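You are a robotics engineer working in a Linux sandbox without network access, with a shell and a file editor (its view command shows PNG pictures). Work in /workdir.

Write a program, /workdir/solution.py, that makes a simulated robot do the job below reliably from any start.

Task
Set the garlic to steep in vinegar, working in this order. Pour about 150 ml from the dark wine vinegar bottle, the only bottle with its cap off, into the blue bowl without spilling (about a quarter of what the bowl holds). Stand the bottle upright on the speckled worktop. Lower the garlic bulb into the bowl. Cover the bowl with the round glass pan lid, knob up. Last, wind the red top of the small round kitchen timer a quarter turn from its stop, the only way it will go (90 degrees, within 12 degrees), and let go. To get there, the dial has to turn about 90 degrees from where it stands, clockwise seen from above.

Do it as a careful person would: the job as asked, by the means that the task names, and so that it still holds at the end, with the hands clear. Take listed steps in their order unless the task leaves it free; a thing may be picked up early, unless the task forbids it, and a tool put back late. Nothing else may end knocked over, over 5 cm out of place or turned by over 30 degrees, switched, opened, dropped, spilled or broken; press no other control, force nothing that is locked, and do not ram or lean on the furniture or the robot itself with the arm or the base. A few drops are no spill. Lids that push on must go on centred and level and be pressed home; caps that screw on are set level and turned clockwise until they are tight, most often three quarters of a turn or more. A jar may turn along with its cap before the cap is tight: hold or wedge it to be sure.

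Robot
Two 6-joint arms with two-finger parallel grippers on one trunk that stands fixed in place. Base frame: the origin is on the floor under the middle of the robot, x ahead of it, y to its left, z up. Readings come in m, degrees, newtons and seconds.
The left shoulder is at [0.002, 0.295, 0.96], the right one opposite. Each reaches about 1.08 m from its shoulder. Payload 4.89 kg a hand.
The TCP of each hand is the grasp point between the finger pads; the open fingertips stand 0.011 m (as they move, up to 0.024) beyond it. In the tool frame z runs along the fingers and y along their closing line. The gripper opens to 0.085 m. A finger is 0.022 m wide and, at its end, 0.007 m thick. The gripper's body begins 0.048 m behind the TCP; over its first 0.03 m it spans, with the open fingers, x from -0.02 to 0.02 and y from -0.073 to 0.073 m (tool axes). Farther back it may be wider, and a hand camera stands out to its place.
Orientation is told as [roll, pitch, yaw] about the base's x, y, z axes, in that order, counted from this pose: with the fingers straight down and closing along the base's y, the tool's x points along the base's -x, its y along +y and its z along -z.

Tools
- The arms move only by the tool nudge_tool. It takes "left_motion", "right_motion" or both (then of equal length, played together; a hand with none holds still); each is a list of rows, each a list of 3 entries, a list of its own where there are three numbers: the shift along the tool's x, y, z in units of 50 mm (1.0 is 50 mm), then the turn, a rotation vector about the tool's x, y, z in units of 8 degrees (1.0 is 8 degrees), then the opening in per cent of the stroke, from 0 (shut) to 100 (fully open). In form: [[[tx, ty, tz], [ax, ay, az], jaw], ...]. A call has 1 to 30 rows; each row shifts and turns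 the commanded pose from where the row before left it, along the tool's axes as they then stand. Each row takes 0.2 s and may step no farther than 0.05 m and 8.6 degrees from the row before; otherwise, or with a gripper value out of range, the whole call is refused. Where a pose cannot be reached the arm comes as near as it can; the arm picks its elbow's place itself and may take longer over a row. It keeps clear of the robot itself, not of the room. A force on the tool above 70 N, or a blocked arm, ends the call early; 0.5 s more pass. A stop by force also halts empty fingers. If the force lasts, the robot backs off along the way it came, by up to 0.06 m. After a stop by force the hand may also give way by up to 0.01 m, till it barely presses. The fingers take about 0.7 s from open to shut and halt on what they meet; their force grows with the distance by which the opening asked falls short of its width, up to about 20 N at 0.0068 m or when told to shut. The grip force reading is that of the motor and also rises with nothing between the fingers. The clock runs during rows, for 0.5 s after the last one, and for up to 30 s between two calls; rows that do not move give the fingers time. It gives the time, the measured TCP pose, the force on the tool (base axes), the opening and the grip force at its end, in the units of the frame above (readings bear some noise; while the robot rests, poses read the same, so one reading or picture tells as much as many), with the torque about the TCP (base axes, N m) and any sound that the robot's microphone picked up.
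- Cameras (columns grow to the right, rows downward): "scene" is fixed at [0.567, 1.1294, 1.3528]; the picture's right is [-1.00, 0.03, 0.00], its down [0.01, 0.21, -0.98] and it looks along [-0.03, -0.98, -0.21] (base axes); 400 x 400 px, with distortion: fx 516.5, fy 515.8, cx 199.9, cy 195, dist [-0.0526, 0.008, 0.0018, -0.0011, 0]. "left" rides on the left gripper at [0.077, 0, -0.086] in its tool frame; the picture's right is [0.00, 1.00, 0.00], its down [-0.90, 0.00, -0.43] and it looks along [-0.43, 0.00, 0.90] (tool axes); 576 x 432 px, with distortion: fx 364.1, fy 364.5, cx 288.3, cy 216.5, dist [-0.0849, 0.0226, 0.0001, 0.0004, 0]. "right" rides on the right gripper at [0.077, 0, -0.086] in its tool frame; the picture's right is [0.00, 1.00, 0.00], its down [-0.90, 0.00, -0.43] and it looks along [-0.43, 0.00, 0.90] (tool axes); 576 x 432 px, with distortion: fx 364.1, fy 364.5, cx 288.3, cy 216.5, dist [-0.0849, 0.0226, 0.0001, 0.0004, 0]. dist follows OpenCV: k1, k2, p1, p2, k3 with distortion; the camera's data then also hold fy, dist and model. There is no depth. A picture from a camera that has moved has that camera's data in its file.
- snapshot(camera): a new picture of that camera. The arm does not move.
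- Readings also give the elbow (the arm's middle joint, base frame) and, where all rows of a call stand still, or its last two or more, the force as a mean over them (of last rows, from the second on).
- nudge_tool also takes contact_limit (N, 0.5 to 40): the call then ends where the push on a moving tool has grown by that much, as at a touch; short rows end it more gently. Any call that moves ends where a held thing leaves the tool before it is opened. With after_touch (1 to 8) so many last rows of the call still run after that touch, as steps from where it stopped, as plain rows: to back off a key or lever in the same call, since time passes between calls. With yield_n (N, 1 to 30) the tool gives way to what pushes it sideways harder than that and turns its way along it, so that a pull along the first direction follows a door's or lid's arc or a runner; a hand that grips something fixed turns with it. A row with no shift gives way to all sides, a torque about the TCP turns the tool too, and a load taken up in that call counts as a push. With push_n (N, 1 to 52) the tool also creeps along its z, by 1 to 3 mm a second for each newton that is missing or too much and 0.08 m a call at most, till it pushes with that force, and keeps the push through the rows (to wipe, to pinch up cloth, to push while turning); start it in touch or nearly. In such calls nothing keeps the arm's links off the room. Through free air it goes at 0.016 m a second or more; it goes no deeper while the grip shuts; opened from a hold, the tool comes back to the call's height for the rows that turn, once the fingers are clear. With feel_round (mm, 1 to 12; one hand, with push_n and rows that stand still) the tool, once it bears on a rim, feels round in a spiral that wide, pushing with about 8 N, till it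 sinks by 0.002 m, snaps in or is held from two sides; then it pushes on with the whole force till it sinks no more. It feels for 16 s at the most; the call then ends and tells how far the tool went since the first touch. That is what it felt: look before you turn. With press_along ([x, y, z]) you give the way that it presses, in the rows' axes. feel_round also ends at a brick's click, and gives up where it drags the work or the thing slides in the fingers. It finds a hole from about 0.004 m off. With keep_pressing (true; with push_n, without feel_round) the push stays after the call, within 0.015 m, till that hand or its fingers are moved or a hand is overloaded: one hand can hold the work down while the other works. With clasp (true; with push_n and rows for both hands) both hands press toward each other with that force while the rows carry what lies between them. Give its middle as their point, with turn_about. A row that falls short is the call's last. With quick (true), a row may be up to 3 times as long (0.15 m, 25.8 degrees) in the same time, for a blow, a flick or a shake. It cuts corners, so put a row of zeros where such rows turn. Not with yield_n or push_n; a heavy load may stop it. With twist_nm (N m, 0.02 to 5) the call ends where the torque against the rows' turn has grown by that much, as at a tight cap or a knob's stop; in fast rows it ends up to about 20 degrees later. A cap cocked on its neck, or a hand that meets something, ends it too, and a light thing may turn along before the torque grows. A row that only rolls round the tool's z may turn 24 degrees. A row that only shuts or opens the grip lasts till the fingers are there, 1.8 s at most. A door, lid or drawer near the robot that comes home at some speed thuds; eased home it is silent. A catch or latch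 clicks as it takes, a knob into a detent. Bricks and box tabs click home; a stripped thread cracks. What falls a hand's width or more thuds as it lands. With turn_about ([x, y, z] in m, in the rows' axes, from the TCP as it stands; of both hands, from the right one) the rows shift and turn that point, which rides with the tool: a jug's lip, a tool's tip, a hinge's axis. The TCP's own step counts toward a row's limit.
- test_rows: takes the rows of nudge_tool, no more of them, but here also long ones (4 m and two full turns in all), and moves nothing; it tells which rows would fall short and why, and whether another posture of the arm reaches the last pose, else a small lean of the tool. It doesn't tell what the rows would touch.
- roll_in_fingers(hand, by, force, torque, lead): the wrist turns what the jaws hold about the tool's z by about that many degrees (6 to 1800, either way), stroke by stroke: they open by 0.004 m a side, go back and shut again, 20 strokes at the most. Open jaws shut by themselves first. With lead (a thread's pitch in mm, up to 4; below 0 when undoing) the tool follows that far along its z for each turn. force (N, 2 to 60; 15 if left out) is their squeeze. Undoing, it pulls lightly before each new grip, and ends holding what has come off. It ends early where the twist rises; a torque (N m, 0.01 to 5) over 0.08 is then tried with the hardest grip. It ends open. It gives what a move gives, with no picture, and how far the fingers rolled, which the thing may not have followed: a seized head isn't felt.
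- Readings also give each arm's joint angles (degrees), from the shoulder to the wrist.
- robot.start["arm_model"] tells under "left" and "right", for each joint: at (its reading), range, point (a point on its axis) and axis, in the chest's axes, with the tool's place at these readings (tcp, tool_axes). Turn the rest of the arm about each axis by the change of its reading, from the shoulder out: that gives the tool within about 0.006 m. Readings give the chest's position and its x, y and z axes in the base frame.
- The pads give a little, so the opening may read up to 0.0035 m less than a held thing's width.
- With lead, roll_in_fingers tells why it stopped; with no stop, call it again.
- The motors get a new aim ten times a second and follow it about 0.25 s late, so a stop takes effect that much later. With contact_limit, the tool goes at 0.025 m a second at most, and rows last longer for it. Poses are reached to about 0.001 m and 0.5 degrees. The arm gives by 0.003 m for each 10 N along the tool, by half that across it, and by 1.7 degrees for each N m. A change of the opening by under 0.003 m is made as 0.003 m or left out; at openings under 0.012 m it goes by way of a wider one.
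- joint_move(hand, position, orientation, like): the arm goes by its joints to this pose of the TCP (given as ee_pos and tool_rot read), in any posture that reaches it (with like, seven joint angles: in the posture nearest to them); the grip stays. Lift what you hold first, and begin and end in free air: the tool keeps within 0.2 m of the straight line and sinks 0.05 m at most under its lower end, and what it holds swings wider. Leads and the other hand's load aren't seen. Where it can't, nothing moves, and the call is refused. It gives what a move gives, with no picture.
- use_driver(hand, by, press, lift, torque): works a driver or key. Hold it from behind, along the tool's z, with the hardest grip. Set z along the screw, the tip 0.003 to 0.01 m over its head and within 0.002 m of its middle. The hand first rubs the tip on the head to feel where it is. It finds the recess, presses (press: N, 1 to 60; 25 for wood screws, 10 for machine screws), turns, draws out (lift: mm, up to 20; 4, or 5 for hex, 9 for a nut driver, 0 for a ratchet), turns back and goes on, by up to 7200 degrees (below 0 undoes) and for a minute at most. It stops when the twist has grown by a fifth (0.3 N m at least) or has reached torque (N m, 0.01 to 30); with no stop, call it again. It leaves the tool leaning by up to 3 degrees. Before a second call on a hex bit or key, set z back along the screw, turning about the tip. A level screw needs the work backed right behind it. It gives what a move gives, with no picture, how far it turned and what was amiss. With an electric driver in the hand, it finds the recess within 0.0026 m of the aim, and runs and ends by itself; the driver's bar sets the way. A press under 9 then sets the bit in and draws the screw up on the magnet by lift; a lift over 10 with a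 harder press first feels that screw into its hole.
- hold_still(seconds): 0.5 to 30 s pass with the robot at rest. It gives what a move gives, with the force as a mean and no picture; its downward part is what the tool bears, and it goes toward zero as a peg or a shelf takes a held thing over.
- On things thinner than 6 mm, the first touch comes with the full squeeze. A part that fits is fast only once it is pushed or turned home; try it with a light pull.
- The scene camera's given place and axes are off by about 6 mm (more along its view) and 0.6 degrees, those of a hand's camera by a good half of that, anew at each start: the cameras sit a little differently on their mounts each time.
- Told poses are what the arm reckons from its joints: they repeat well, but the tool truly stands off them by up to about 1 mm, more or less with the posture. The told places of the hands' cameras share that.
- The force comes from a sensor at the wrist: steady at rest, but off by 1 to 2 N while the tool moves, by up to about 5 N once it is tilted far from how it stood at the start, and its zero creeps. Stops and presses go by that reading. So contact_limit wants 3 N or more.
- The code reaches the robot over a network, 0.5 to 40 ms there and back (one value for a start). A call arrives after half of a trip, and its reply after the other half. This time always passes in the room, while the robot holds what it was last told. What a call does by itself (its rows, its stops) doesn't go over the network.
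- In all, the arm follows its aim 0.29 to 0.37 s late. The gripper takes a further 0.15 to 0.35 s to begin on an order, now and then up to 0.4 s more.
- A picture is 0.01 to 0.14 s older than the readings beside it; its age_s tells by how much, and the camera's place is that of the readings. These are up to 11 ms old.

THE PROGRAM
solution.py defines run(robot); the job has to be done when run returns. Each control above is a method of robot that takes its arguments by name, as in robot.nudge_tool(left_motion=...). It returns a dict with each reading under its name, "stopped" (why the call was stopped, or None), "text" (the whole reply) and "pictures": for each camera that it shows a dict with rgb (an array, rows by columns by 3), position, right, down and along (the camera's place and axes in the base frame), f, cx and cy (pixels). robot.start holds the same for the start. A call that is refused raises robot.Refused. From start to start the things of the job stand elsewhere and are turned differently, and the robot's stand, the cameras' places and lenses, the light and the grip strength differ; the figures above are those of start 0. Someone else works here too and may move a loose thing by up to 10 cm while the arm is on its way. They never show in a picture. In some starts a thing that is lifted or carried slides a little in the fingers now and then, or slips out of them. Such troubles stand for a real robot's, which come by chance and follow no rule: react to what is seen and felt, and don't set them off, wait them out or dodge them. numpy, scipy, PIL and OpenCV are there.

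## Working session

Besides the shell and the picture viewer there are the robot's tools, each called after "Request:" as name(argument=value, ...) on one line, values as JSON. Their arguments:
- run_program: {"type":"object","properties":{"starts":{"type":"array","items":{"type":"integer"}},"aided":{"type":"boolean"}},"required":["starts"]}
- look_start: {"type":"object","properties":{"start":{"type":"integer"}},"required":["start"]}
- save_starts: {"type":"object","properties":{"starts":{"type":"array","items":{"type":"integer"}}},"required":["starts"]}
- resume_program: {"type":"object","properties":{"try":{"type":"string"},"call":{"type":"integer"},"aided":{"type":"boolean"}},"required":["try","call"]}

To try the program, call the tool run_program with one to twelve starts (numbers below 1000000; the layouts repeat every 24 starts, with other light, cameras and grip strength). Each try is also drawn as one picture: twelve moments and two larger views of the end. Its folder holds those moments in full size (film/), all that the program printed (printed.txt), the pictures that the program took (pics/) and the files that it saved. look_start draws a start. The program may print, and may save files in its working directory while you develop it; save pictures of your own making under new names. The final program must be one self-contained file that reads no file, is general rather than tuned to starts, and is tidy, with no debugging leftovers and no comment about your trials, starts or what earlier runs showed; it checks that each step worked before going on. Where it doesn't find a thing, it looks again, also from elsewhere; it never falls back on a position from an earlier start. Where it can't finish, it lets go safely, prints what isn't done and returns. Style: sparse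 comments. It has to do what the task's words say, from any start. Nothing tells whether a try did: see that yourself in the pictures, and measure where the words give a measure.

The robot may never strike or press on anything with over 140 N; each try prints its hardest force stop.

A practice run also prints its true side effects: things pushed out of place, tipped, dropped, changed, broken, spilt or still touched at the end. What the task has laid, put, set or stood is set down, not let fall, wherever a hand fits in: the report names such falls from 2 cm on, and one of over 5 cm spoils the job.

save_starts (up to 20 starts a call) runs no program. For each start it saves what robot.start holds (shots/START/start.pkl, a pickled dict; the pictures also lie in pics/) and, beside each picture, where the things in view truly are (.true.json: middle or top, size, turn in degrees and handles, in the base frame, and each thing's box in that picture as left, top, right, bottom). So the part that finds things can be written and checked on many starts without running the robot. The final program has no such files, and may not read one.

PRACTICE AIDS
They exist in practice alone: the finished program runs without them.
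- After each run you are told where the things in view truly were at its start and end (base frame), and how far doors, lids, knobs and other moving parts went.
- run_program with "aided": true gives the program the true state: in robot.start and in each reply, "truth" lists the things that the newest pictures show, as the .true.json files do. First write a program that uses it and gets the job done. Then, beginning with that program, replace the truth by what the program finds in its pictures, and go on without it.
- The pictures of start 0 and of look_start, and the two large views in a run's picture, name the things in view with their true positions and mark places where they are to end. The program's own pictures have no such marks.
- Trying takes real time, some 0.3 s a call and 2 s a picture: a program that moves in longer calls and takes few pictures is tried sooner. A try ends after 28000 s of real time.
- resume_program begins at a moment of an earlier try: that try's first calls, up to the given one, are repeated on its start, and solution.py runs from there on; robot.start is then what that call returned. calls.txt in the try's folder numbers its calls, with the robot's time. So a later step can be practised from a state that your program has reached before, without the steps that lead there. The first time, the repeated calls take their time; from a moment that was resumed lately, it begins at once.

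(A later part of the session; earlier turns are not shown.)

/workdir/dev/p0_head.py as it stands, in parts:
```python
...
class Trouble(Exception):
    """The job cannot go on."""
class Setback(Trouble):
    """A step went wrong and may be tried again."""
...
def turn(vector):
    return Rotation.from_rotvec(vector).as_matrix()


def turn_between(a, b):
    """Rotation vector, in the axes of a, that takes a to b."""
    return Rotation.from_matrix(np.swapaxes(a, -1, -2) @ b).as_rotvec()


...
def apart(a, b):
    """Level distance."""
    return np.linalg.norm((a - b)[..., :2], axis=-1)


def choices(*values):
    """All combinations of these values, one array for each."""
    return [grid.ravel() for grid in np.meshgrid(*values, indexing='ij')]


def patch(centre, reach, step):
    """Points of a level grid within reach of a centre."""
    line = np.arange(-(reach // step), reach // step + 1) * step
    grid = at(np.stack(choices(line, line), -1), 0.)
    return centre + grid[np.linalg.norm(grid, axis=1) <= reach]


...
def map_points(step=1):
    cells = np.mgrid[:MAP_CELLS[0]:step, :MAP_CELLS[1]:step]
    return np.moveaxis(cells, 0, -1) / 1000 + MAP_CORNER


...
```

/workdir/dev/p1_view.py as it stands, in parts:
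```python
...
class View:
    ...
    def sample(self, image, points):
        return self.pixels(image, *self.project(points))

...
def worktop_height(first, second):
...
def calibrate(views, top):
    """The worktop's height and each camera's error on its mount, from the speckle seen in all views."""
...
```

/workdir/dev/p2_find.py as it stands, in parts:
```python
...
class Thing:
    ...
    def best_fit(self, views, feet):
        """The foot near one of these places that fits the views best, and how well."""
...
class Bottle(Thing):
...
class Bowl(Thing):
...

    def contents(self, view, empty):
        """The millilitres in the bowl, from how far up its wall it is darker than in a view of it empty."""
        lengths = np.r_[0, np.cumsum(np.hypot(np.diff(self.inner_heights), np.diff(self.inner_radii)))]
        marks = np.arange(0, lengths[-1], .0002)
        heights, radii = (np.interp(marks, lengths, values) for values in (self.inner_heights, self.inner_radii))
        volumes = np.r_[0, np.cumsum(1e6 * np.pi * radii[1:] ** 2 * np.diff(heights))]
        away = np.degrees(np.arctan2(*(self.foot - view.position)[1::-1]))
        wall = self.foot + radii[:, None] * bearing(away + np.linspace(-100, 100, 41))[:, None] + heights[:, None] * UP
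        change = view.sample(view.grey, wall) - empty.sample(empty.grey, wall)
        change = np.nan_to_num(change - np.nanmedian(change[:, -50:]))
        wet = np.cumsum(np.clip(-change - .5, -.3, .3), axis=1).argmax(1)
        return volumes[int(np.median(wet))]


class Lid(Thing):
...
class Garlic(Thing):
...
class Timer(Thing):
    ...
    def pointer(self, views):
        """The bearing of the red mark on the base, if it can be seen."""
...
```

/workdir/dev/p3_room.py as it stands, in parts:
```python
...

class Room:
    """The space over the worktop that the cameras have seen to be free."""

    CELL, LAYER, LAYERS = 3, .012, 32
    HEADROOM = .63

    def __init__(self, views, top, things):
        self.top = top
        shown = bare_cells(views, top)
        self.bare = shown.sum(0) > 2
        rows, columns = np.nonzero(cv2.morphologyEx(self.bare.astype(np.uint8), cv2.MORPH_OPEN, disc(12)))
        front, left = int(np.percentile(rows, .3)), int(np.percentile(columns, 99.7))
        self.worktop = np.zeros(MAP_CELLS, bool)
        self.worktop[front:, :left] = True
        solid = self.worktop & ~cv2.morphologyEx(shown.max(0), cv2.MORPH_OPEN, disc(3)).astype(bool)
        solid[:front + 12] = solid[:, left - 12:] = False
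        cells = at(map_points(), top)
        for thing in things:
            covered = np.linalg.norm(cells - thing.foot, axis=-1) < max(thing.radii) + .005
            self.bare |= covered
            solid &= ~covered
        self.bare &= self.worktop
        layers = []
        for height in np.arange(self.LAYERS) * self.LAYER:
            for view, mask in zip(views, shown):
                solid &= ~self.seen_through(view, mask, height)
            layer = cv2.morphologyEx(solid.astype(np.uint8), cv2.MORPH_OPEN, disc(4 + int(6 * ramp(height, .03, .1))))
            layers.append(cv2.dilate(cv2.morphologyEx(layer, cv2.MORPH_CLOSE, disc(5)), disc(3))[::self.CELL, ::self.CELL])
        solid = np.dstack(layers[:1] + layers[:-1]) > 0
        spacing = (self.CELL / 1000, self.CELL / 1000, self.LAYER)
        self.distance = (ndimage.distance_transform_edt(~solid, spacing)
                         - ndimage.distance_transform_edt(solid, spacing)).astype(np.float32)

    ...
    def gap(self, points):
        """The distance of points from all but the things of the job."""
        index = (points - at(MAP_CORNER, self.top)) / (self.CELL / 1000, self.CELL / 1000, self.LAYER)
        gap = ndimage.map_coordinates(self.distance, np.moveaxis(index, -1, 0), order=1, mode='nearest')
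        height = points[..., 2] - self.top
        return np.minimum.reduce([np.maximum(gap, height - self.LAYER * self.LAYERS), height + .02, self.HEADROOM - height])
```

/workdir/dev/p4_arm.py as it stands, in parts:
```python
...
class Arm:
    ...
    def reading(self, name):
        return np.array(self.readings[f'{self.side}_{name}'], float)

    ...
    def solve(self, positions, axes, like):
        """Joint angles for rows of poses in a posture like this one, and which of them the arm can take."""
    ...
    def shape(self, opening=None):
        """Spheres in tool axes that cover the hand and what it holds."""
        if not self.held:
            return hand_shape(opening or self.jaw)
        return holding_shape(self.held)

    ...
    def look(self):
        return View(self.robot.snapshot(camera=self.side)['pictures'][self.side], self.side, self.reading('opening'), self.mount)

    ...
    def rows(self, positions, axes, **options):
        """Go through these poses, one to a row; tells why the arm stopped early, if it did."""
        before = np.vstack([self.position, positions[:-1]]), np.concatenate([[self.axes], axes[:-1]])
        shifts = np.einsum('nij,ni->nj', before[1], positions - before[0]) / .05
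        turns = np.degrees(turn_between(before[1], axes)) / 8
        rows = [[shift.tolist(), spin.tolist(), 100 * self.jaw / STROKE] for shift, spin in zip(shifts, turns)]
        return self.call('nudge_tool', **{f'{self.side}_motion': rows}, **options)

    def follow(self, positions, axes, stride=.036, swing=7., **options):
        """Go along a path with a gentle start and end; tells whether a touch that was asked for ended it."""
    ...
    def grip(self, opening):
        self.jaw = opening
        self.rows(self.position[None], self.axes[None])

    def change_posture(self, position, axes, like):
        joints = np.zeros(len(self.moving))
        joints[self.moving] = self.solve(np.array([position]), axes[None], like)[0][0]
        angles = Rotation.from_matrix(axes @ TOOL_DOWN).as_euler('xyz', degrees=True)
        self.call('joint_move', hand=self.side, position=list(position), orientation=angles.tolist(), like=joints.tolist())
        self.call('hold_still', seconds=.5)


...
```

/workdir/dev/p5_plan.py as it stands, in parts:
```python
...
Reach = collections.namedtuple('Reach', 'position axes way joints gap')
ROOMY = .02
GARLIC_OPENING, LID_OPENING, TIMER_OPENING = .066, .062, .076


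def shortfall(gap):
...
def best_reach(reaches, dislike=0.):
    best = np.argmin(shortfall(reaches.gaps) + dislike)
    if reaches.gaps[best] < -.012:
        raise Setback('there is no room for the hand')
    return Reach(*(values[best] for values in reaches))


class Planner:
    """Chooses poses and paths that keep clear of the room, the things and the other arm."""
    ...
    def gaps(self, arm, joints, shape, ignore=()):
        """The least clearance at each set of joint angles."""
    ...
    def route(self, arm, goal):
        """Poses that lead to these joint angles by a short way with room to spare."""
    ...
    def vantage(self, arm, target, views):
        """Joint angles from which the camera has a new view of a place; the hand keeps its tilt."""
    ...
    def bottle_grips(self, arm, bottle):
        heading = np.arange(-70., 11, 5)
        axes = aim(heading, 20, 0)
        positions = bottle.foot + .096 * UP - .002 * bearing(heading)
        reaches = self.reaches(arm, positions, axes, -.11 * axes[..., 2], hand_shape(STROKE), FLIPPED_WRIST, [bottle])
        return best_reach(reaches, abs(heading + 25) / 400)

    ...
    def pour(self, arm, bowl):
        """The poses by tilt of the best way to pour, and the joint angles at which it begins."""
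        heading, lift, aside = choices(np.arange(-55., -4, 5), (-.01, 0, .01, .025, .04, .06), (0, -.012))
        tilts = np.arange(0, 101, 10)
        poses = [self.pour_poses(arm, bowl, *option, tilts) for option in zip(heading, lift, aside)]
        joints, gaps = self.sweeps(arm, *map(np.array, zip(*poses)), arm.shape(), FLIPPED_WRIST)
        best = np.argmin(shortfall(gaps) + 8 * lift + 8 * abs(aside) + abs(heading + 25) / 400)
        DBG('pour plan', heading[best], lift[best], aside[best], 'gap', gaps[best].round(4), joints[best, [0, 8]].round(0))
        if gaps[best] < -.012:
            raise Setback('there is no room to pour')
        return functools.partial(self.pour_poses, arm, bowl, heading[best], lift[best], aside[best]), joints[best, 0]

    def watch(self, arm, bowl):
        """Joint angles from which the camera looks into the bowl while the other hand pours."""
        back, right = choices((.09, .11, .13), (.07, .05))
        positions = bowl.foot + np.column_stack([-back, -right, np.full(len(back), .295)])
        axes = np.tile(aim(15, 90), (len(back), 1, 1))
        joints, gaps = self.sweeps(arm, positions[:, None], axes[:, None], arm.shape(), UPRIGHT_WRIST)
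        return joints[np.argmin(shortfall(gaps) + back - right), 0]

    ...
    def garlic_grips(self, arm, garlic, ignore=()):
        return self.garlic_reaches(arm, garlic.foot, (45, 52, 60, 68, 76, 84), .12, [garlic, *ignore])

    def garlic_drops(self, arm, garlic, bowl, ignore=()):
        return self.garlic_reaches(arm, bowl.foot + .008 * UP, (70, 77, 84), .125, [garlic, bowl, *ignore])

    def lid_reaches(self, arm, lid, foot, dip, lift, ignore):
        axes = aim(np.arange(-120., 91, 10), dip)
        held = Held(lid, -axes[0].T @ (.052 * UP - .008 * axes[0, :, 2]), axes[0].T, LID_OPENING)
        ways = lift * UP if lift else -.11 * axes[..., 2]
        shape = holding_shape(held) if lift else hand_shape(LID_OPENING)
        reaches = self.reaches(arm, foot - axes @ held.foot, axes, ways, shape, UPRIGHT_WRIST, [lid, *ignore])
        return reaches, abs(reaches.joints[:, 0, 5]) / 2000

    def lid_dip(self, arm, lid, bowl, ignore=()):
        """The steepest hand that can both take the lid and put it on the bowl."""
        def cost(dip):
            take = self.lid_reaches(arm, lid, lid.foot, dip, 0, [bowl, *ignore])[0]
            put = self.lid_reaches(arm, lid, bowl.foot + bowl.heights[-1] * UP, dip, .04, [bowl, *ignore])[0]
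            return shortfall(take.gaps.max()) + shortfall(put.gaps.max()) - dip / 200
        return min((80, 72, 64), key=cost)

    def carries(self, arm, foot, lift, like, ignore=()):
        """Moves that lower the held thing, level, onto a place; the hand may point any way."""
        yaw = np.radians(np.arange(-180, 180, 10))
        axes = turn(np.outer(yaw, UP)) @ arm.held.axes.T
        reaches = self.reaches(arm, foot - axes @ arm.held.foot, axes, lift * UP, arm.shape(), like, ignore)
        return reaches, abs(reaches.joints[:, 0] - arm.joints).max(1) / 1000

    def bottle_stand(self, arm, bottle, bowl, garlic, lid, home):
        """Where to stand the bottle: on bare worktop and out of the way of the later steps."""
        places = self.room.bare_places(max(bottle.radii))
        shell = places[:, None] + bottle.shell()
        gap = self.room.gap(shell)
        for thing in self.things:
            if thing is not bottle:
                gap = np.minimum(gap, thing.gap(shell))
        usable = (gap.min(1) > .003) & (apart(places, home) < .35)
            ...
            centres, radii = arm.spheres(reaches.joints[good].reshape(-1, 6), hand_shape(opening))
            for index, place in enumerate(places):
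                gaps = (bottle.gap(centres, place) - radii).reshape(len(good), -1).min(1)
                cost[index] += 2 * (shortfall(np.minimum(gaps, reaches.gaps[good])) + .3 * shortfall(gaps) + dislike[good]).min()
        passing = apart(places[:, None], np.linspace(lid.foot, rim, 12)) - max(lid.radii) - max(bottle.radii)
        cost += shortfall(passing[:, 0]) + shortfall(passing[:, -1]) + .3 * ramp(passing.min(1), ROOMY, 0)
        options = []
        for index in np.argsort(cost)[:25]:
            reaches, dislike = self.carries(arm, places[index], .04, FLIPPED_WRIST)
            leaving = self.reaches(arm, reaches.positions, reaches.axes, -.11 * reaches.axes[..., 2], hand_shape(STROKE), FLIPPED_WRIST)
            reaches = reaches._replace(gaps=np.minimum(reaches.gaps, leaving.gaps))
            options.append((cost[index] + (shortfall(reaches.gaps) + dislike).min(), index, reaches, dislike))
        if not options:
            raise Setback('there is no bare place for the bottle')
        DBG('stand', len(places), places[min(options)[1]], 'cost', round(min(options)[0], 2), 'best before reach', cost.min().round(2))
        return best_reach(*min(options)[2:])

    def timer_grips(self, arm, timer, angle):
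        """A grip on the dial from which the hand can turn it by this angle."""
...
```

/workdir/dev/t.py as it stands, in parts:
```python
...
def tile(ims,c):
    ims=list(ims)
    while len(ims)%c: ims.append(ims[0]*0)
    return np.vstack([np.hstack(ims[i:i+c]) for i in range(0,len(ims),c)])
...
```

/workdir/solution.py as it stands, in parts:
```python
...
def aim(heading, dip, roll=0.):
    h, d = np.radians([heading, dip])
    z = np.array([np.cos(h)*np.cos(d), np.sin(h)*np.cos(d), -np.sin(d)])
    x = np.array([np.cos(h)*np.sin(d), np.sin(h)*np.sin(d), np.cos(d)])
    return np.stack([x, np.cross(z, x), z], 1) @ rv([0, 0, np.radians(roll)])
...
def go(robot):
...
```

```bash
cd /workdir/dev; python3 - <<'E'
s=open('p3_room.py').read()
s=s.replace("    HEADROOM = .63\n","    # Wall cupboards hang this far over the worktop and this far back from its edge.\n    HEADROOM, CUPBOARD_SETBACK = .645, .24\n")
s=s.replace("        self.worktop = np.zeros","        self.front = MAP_CORNER[0] + front / 1000\n        self.worktop = np.zeros")
s=s.replace('''        return np.minimum.reduce([np.maximum(gap, height - self.LAYER * self.LAYERS), height + .02, self.HEADROOM - height])''','''        cupboards = np.maximum(self.HEADROOM - height, self.front + self.CUPBOARD_SETBACK - points[..., 0])
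        return np.minimum.reduce([np.maximum(gap, height - self.LAYER * self.LAYERS), height + ROOMY, cupboards])''')
s=s.replace("class Room:","ROOMY = .02\n\n\nclass Room:")
open('p3_room.py','w').write(s)
s=open('p5_plan.py').read()
s=s.replace("ROOMY = .02\n","").replace("reaches.gaps[best] < -.012","reaches.gaps[best] < -ROOMY").replace("gaps[best] < -.012","gaps[best] < -ROOMY")
s=s.replace("(-.01, 0, .01, .025, .04, .06)","(-.02, -.01, 0, .01, .025, .04, .06)")
a=s.index("    def carries("); b=s.index("    def bottle_stand")
s=s[:a]+'''    def carries(self, arm, foot, like, ignore=(), leeway=0.):
        """Moves that lower the held thing, level, onto a place; the hand may point any way."""
        shifts = patch(np.zeros(3), leeway + 1e-6, .002)
        yaw, shift = choices(np.radians(np.arange(-180, 180, 10)), range(len(shifts)))
        axes = turn(np.outer(yaw, UP)) @ arm.held.axes.T
        reaches = self.reaches(arm, foot + shifts[shift] - axes @ arm.held.foot, axes, .04 * UP, arm.shape(), like, ignore)
        return reaches, abs(reaches.joints[:, 0] - arm.joints).max(1) / 1000 + 70 * np.linalg.norm(shifts[shift], axis=1)

'''+s[b:]
s=s.replace("self.carries(arm, places[index], .04, FLIPPED_WRIST)","self.carries(arm, places[index], FLIPPED_WRIST)")
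open('p5_plan.py','w').write(s)
E
cat > p6_job.py <<'E'


# The job

MILLILITRES = 150
WIND_DEGREES = 91

# Tool poses as position, heading, dip and roll.
LEFT_REST = (.48, .3, 1.28), 0, 90, 180
LEFT_REST_FLIPPED = (.55, .25, 1.26), -25, 25, 0
RIGHT_REST = (.4, -.4, 1.29), 0, 90, 180
RIGHT_TOUR = [((.47, -.2, 1.27), 35, 90, 180), ((.46, -.27, 1.25), 10, 68, 150), ((.46, -.36, 1.27), 0, 90, 180),
              ((.44, -.46, 1.27), -10, 90, 180), ((.42, -.36, 1.26), -40, 90, 180)]
LEFT_TOUR = [((.6, .2, 1.26), -50, 90, 180), ((.52, 0, 1.26), 0, 90, 180), ((.66, .06, 1.27), -30, 70, 90),
             ((.72, .06, 1.27), -60, 55, 0), ((.6, .15, 1.27), -30, 70, 90)]
LEFT_TOUR_FLIPPED = [LEFT_REST_FLIPPED, ((.55, .03, 1.24), -12, 22, 0)]


def pose(position, *angles):
    return np.array(position), aim(*angles)


class Job:
    def __init__(self, robot):
        readings = dict(robot.start)
        self.arms = self.left, self.right = Arm(robot, readings, 'left'), Arm(robot, readings, 'right')
        self.things = self.bottle, self.bowl, self.garlic, self.lid, self.timer = Bottle(), Bowl(), Garlic(), Lid(), Timer()
        self.plan = self.top = self.empty_bowl = None
        self.taken_from = {}
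        self.poured = self.wound = 0.

    # Looking

    def tour(self, arm, stops, shift):
        views = []
        for position, *angles in stops:
            arm.go(*pose(np.add(position, shift), *angles))
            views.append(arm.look())
        return views

    def survey(self):
        """Find the worktop, the free space and the five things."""
        views = []
        self.left.go(*pose(*LEFT_REST))
        for shift in ((0, 0, 0), (-.04, .04, .01), (-.03, -.04, .01)):
            self.set_wrist(flipped=False)
            views += self.tour(self.right, RIGHT_TOUR, shift)
            self.right.go(*pose(*RIGHT_REST))
            upright = self.tour(self.left, LEFT_TOUR, shift)
            self.left.go(*pose(*LEFT_REST))
            self.set_wrist(flipped=True)
            views += upright + self.tour(self.left, LEFT_TOUR_FLIPPED, shift)
            self.top, mounts = calibrate(views, self.top or worktop_height(*upright[:2]))
            for arm in self.arms:
                arm.mount = mounts[arm.side]
            everywhere = at(map_points(5).reshape(-1, 2), self.top)
            for thing in self.things:
                score, foot = thing.best_fit(views, self.places_for(thing, everywhere))
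                DBG('survey', thing.name, round(score, 2), foot, truth=thing)
                if score > thing.sure:
                    thing.foot = foot
            missing = [thing.name for thing in self.things if thing.foot is None]
            if not missing:
                self.plan = Planner(Room(views, self.top, self.things), self.things, self.arms)
                DBG('room', self.top, mounts, room=self.plan.room)
                return
            self.left.go(*pose(*LEFT_REST_FLIPPED))
        raise Trouble('not found: ' + ', '.join(missing))

    def places_for(self, thing, places):
        """Those of the places that no other thing takes up."""
        for other in self.things:
            if other is not thing and other.foot is not None and abs(other.foot[2] - places[0, 2]) < .005:
                places = places[apart(places, other.foot) > min(other.radii[0], thing.radii[0])]
        return places

    def spot(self, thing, views, reach=.12):
        """Where near its last place the views show a thing, or None."""
        feet = self.places_for(thing, patch(thing.foot, reach, .004))
        if thing.foot[2] > self.top + .005:
            feet = np.vstack([feet, self.places_for(thing, patch(at(thing.foot, self.top), reach + .05, .004))])
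        score, foot = thing.best_fit(views, feet)
        DBG('spot', thing.name, len(views), round(score, 2), foot, 'moved', (1e3 * apart(foot, thing.foot)).round(1), truth=thing)
        return foot if score > thing.sure else None

    def search(self, arm, thing):
        """Look for a thing from several places."""
        views = []
        thing.doubt = .06
        try:
            while len(views) < 6:
                self.travel(arm, self.plan.vantage(arm, thing.foot, views))
                views.append(arm.look())
                foot = self.spot(thing, views[-4:], .06 + .05 * len(views)) if len(views) > 1 else None
                if foot is not None:
                    thing.foot = foot
                    return
        finally:
            thing.doubt = 0.
        raise Setback(f'the {thing.name} cannot be found')

    def close_in(self, arm, thing, choose):
        """Go to the start of a chosen reach, see that the thing is still there, and line up on it."""
        settled = False
        for _ in range(5):
            reach, before = choose(), thing.foot
            self.travel(arm, reach.joints[0])
            foot = self.spot(thing, [arm.look()])
            if foot is None and settled:
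                return reach
            if foot is not None and np.linalg.norm(foot - before) < .008:
                thing.foot = foot
                reach = reach._replace(position=reach.position + foot - before)
                arm.go(reach.position + reach.way, reach.axes)
                return reach
            self.search(arm, thing)
            settled = np.linalg.norm(thing.foot - before) < .005
        raise Setback(f'the {thing.name} does not stay in place')

    # Moving

    def travel(self, arm, joints):
        pace = dict(stride=.024, swing=5.) if arm.held else {}
        arm.follow(*self.plan.route(arm, joints), **pace)

    def rest(self, arm):
        flipped = arm.joints[4] < 0
        position, axes = pose(*(RIGHT_REST if arm is self.right else LEFT_REST_FLIPPED if flipped else LEFT_REST))
        if np.linalg.norm(arm.position - position) > .01:
            self.travel(arm, arm.solve(position[None], axes[None], FLIPPED_WRIST if flipped else UPRIGHT_WRIST)[0][0])

    def set_wrist(self, flipped):
        """The left wrist is flipped to grip from the side and upright to grip from above."""
        if (self.left.joints[4] < 0) != flipped:
            if self.plan:
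                self.rest(self.left)
            self.left.change_posture(*pose(*(LEFT_REST_FLIPPED if flipped else LEFT_REST)),
                                     FLIPPED_WRIST if flipped else UPRIGHT_WRIST)

    def grasp(self, arm, thing, choose, opening, widths):
        """Close the fingers on a thing; gives the reach by which they came."""
        arm.jaw = opening
        reach = self.close_in(arm, thing, choose)
        DBG('grasp', thing.name, 'gap', round(reach.gap, 4), 'q', reach.joints[-1].round(0), truth=thing)
        if arm.go(reach.position, reach.axes, stride=.006, contact_limit=6) and np.linalg.norm(arm.position - reach.position) > .004:
            arm.go(reach.position + reach.way, stride=.015)
            raise Setback(f'the hand met something on its way to the {thing.name}')
        arm.grip(0.)
        DBG('  opening', arm.reading('opening'), 'F', arm.reading('contact_force'), 'off', 1e3 * (arm.position - reach.position))
        if not widths[0] < arm.reading('opening') < widths[1]:
            arm.grip(opening)
            arm.go(reach.position + reach.way, stride=.015)
            raise Setback(f'the fingers missed the {thing.name}')
        return reach

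    def pick_up(self, thing, choose, opening, widths):
        arm = self.left
        reach = self.grasp(arm, thing, choose, opening, widths)
        arm.held = Held(thing, arm.axes.T @ (thing.foot - arm.position), arm.axes.T, arm.reading('opening'))
        self.taken_from[thing] = thing.foot
        arm.go(arm.position + .012 * UP, stride=.006)
        DBG('  lifted', arm.reading('opening'), 'F', arm.reading('contact_force'), 'M', arm.reading('moment'), truth=thing)
        return reach

    def set_down(self, reach, opening, early):
        """Lower the held thing till it bears, let go and draw back."""
        arm, thing = self.left, self.left.held.thing
        if np.linalg.norm(reach.way) > .05:
            arm.go(reach.position + .03 * UP, reach.axes, stride=.015)
        touched = arm.go(reach.position - .014 * UP, reach.axes, stride=.003, contact_limit=4)
        above = arm.position[2] - reach.position[2]
        DBG('set down', thing.name, touched, 'above', round(above, 4), 'F', arm.reading('contact_force'))
        if not touched or above > early:
            arm.go(reach.position + reach.way, stride=.015)
            raise Setback(f'the {thing.name} did not come to rest where it should')
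        arm.held = None
        thing.foot = at(thing.foot, thing.foot[2] - above)
        arm.grip(opening)
        arm.go(arm.position - .11 * arm.axes[:, 2], stride=.015)

    # The steps

    def holds(self, thing):
        return self.left.held is not None and self.left.held.thing is thing

    def take_bottle(self):
        if not self.holds(self.bottle):
            self.pick_up(self.bottle, lambda: self.plan.bottle_grips(self.left, self.bottle), STROKE, (.07, .082))

    def watch_bowl(self):
        """Bring the right camera over the bowl; gives its view."""
        for _ in range(4):
            self.travel(self.right, self.plan.watch(self.right, self.bowl))
            view = self.right.look()
            foot = self.spot(self.bowl, [view])
            if foot is not None and apart(foot, self.bowl.foot) < .008:
                self.bowl.foot = foot
                return view
            self.search(self.right, self.bowl)
        raise Setback('the bowl does not stay in place')

    def pour(self):
        arm = self.left
        if self.poured > .85 * MILLILITRES:
            return
        self.watch_bowl()
        self.take_bottle()
        for _ in range(4):
            place = self.bowl.foot
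            poses, joints = self.plan.pour(arm, self.bowl)
            self.travel(arm, joints)
            view = self.watch_bowl()
            if apart(self.bowl.foot, place) < .008:
                break
        else:
            raise Setback('the bowl does not stay in place')
        if self.poured == 0:
            self.empty_bowl = view, self.bowl.foot
        tilt = 60.
        try:
            arm.follow(*poses(np.linspace(0, tilt, 21)[1:]), stride=.015, swing=3.5)
            tilt = self.dose(poses, tilt)
        finally:
            if arm.held:
                tilt = np.degrees(np.arccos((arm.axes @ arm.held.axes)[2, 2]))
                arm.rows(*poses(np.maximum(tilt - np.array([2, 5, 8, 11, 13, 14, 14, 14]), 0)))
                arm.follow(*poses(np.linspace(max(tilt - 14, 0), 0, 21)[1:]), stride=.015, swing=3.5)
        self.poured = self.bowl.contents(self.right.look(), *self.empty_bowl)
        DBG('poured', self.poured, 'F', arm.reading('contact_force'))
        if self.poured < .85 * MILLILITRES:
            raise Setback('too little was poured')

    def dose(self, poses, tilt):
        """Tip the bottle by the level seen in the bowl till enough is in it."""
        arm, time = self.left, self.left.readings['time']
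        while tilt < 105:
            view = self.right.look()
            score, foot = self.bowl.best_fit([view], patch(self.bowl.foot, .012, .004))
            if score < .7 * self.bowl.sure or apart(foot, self.bowl.foot) > .008:
                raise Setback('the bowl has left its place')
            level = self.bowl.contents(view, *self.empty_bowl)
            flow = max(level - self.poured, 0) / max(arm.readings['time'] - time, .5)
            self.poured, time = level, arm.readings['time']
            DBG('  tilt', round(tilt, 1), 'ml', round(level, 1), 'flow', round(flow, 1), 't', time, 'rim', round(score, 2))
            if level + flow > MILLILITRES:
                return
            wanted = np.clip((MILLILITRES - level) / 5, 5, 12)
            tilt += 1.5 if level < 2 else np.clip(.08 * (wanted - flow), -1, .8)
            if arm.rows(*poses([tilt])):
                raise Setback('the hand met something while pouring')
        raise Trouble('the bottle has run dry')

    def stand_bottle(self):
        arm, bottle = self.left, self.bottle
        self.rest(self.right)
        if self.holds(bottle):
            reach = self.plan.bottle_stand(arm, bottle, self.bowl, self.garlic, self.lid, self.taken_from[bottle])
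            self.travel(arm, reach.joints[0])
            self.set_down(reach, STROKE, .03)
            bottle.foot = at(bottle.foot, self.top)
        foot = self.spot(bottle, [arm.look()])
        if foot is None or apart(foot, bottle.foot) > .01:
            self.search(arm, bottle)
        else:
            bottle.foot = foot

    def add_garlic(self):
        arm, garlic, bowl = self.left, self.garlic, self.bowl
        self.set_wrist(flipped=False)
        if not self.holds(garlic) and apart(garlic.foot, bowl.foot) > .05:
            reach = self.pick_up(garlic, lambda: best_reach(*self.plan.garlic_grips(arm, garlic)), GARLIC_OPENING, (.036, .063))
            arm.go(reach.position + .7 * reach.way + .006 * UP, stride=.015)
        if self.holds(garlic):
            reach = self.close_in(arm, bowl, lambda: best_reach(*self.plan.garlic_drops(arm, garlic, bowl)))
            self.set_down(reach, arm.held.width + .014, .022)
        garlic.foot = bowl.foot + .008 * UP
        foot = self.spot(garlic, [arm.look()], .04)
        DBG('garlic in bowl', foot)

    def cover_bowl(self):
        arm, lid, bowl = self.left, self.lid, self.bowl

        def grips():
            dip = self.plan.lid_dip(arm, lid, bowl)
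            return best_reach(*self.plan.lid_reaches(arm, lid, lid.foot, dip, 0, [bowl]))

        def covers():
            return best_reach(*self.plan.carries(arm, bowl.foot + bowl.heights[-1] * UP, UPRIGHT_WRIST, [bowl, self.garlic], .004))

        if not self.holds(lid):
            self.pick_up(lid, grips, LID_OPENING, (.03, .047))
            arm.go(arm.position + .02 * UP, stride=.01)
        self.set_down(self.close_in(arm, bowl, covers), LID_OPENING, .02)
        lid.foot = at(lid.foot, self.top + bowl.heights[-1])
        foot = self.spot(lid, [arm.look()])
        if foot is None:
            self.search(arm, lid)
        else:
            lid.foot = foot
        if np.linalg.norm(lid.foot - bowl.foot - bowl.heights[-1] * UP) > .01:
            raise Setback('the lid does not sit on the bowl')

    def wind_timer(self):
        arm, timer = self.right, self.timer
        self.rest(self.left)
        angle = WIND_DEGREES - self.wound
        reach = self.grasp(arm, timer, lambda: self.plan.timer_grips(arm, timer, angle), TIMER_OPENING, (.055, .067))
        gripped, start = arm.look(), arm.axes
        steps = np.radians(np.linspace(0, -angle, int(abs(angle) / 5) + 2))[1:]
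        axes = turn(np.outer(np.r_[steps, steps[-1]], UP)) @ start
        stopped = arm.rows(np.tile(arm.position, (len(axes), 1)), axes, push_n=6)
        turned = -np.degrees(start @ turn_between(start, arm.axes))[2]
        slip = timer.slip(gripped, arm.look())
        DBG('wound', stopped, turned, slip, timer.pointer([gripped]), 'F', arm.reading('contact_force'), 'M', arm.reading('moment'), truth=timer)
        self.wound += turned - slip
        arm.grip(TIMER_OPENING)
        arm.go(reach.position + reach.way, stride=.015)
        if abs(self.wound - WIND_DEGREES) > 6:
            raise Setback('the dial did not follow the hand')

    def clear_hands(self):
        for arm in self.arms:
            self.rest(arm)

    def recover(self):
        """After a setback, an empty hand opens and rises."""
        arm = self.left
        if not arm.held and arm.jaw == 0:
            thing = min(self.taken_from, key=lambda each: np.linalg.norm(each.foot - arm.position))
            thing.foot = at(thing.foot, self.top)
            arm.grip(STROKE if thing is self.bottle else GARLIC_OPENING)
            arm.go(arm.position - .08 * arm.axes[:, 2], stride=.015)
            self.search(arm, thing)

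    def attempt(self, step):
        for tries_left in range(5, -1, -1):
            try:
                self.recover()
                return step()
            except Setback as setback:
                print(f'{step.__name__}: {setback}')
                if not tries_left:
                    raise

    def let_go(self):
        """Put back what is held and raise the hands."""
        arm = self.left
        if arm.held:
            like = FLIPPED_WRIST if arm.joints[4] < 0 else UPRIGHT_WRIST
            reach = best_reach(*self.plan.carries(arm, self.taken_from[arm.held.thing], like))
            self.travel(arm, reach.joints[0])
            self.set_down(reach, min(arm.held.width + .02, STROKE), .04)
        if self.plan:
            self.clear_hands()


def run(robot):
    job = Job(robot)
    steps = [('find the things', job.survey), ('pour the vinegar', job.pour), ('stand the bottle', job.stand_bottle),
             ('lower the garlic into the bowl', job.add_garlic), ('cover the bowl', job.cover_bowl),
             ('wind the timer', job.wind_timer), ('clear the hands', job.clear_hands)]
    for index, (_, step) in enumerate(steps):
        try:
            job.attempt(step)
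        except (Trouble, robot.Refused) as trouble:
            print(f'Stopped: {trouble}. Not done: ' + ', '.join(name for name, _ in steps[index:]))
            try:
                job.let_go()
            except (Trouble, robot.Refused) as trouble:
                print(f'Could not clear the hands: {trouble}')
            return
    print(f'Done: about {job.poured:.0f} ml poured, timer wound by {job.wound:.0f} degrees')
E
python3 - <<'E'
s=open('/workdir/dev/p2_find.py').read()
s=s.replace("def contents(self, view, empty):","def contents(self, view, empty, empty_foot):").replace("empty.sample(empty.grey, wall)","empty.sample(empty.grey, wall - self.foot + empty_foot)")
open('/workdir/dev/p2_find.py','w').write(s)
E
cat > hook.py <<'E'


# ---- dev only ----
import pickle, time as _time
np.set_printoptions(precision=4, suppress=True, linewidth=170)
_T = {}
_NM = {'bottle': 'wine vinegar bottle', 'bowl': 'cereal bowl', 'lid': 'saucepan lid', 'garlic': 'garlic bulb', 'timer': 'dial'}
_LOG = []
def DBG(*a, truth=None, room=None):
    if truth is not None and _NM[truth.name] in _T:
        t = _T[_NM[truth.name]]; a += ('TRUE', t['centre'], t.get('tilt'), t.get('now', ''))
    if room is not None:
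        H = (room.distance < 0).sum(2) * room.LAYER
        im = cv2.applyColorMap((H / .39 * 255).astype(np.uint8), cv2.COLORMAP_TURBO); im[H == 0] = 40; im[(H == 0) & room.bare[::3, ::3]] = 110
        cv2.imwrite('room.png', im)
    print(f'[{len(_LOG)}]', *a)
class _Proxy:
    def __init__(s, r): s.r = r; s.start = r.start; s.Refused = r.Refused
    def __getattr__(s, n):
        def f(**k):
            o = getattr(s.r, n)(**k)
            _LOG.append((n, k, o))
            for t in o.get('truth') or []: _T[t['name']] = t
            if o.get('stopped') and not k.get('contact_limit'): print('   STOPPED', o['stopped'])
            for l in o.get('text', '').split('\n'):
                if 'microphone' in l or 'sound' in l or 'heard' in l: print('   SOUND', l[:200])
            return o
        return f
_run = run
def run(robot):
    try: _run(_Proxy(robot))
    finally:
        pickle.dump((robot.start, _LOG), open('log.pk', 'wb')); print('cpu', round(_time.process_time()), 'calls', len(_LOG))
E
cat > build.py <<'E'
import glob,sys,re
s=''.join(open(f).read() for f in sorted(glob.glob('/workdir/dev/p[0-9]_*.py')))
if 'final' in sys.argv: s=''.join(l for l in s.splitlines(True) if not l.strip().startswith('DBG('))
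else: s+=open('/workdir/dev/hook.py').read()
compile(s,'s','exec'); open('/workdir/solution.py','w').write(s); print(len(s.splitlines()),'lines')
E
python3 build.py
```

```text
1284 lines
```

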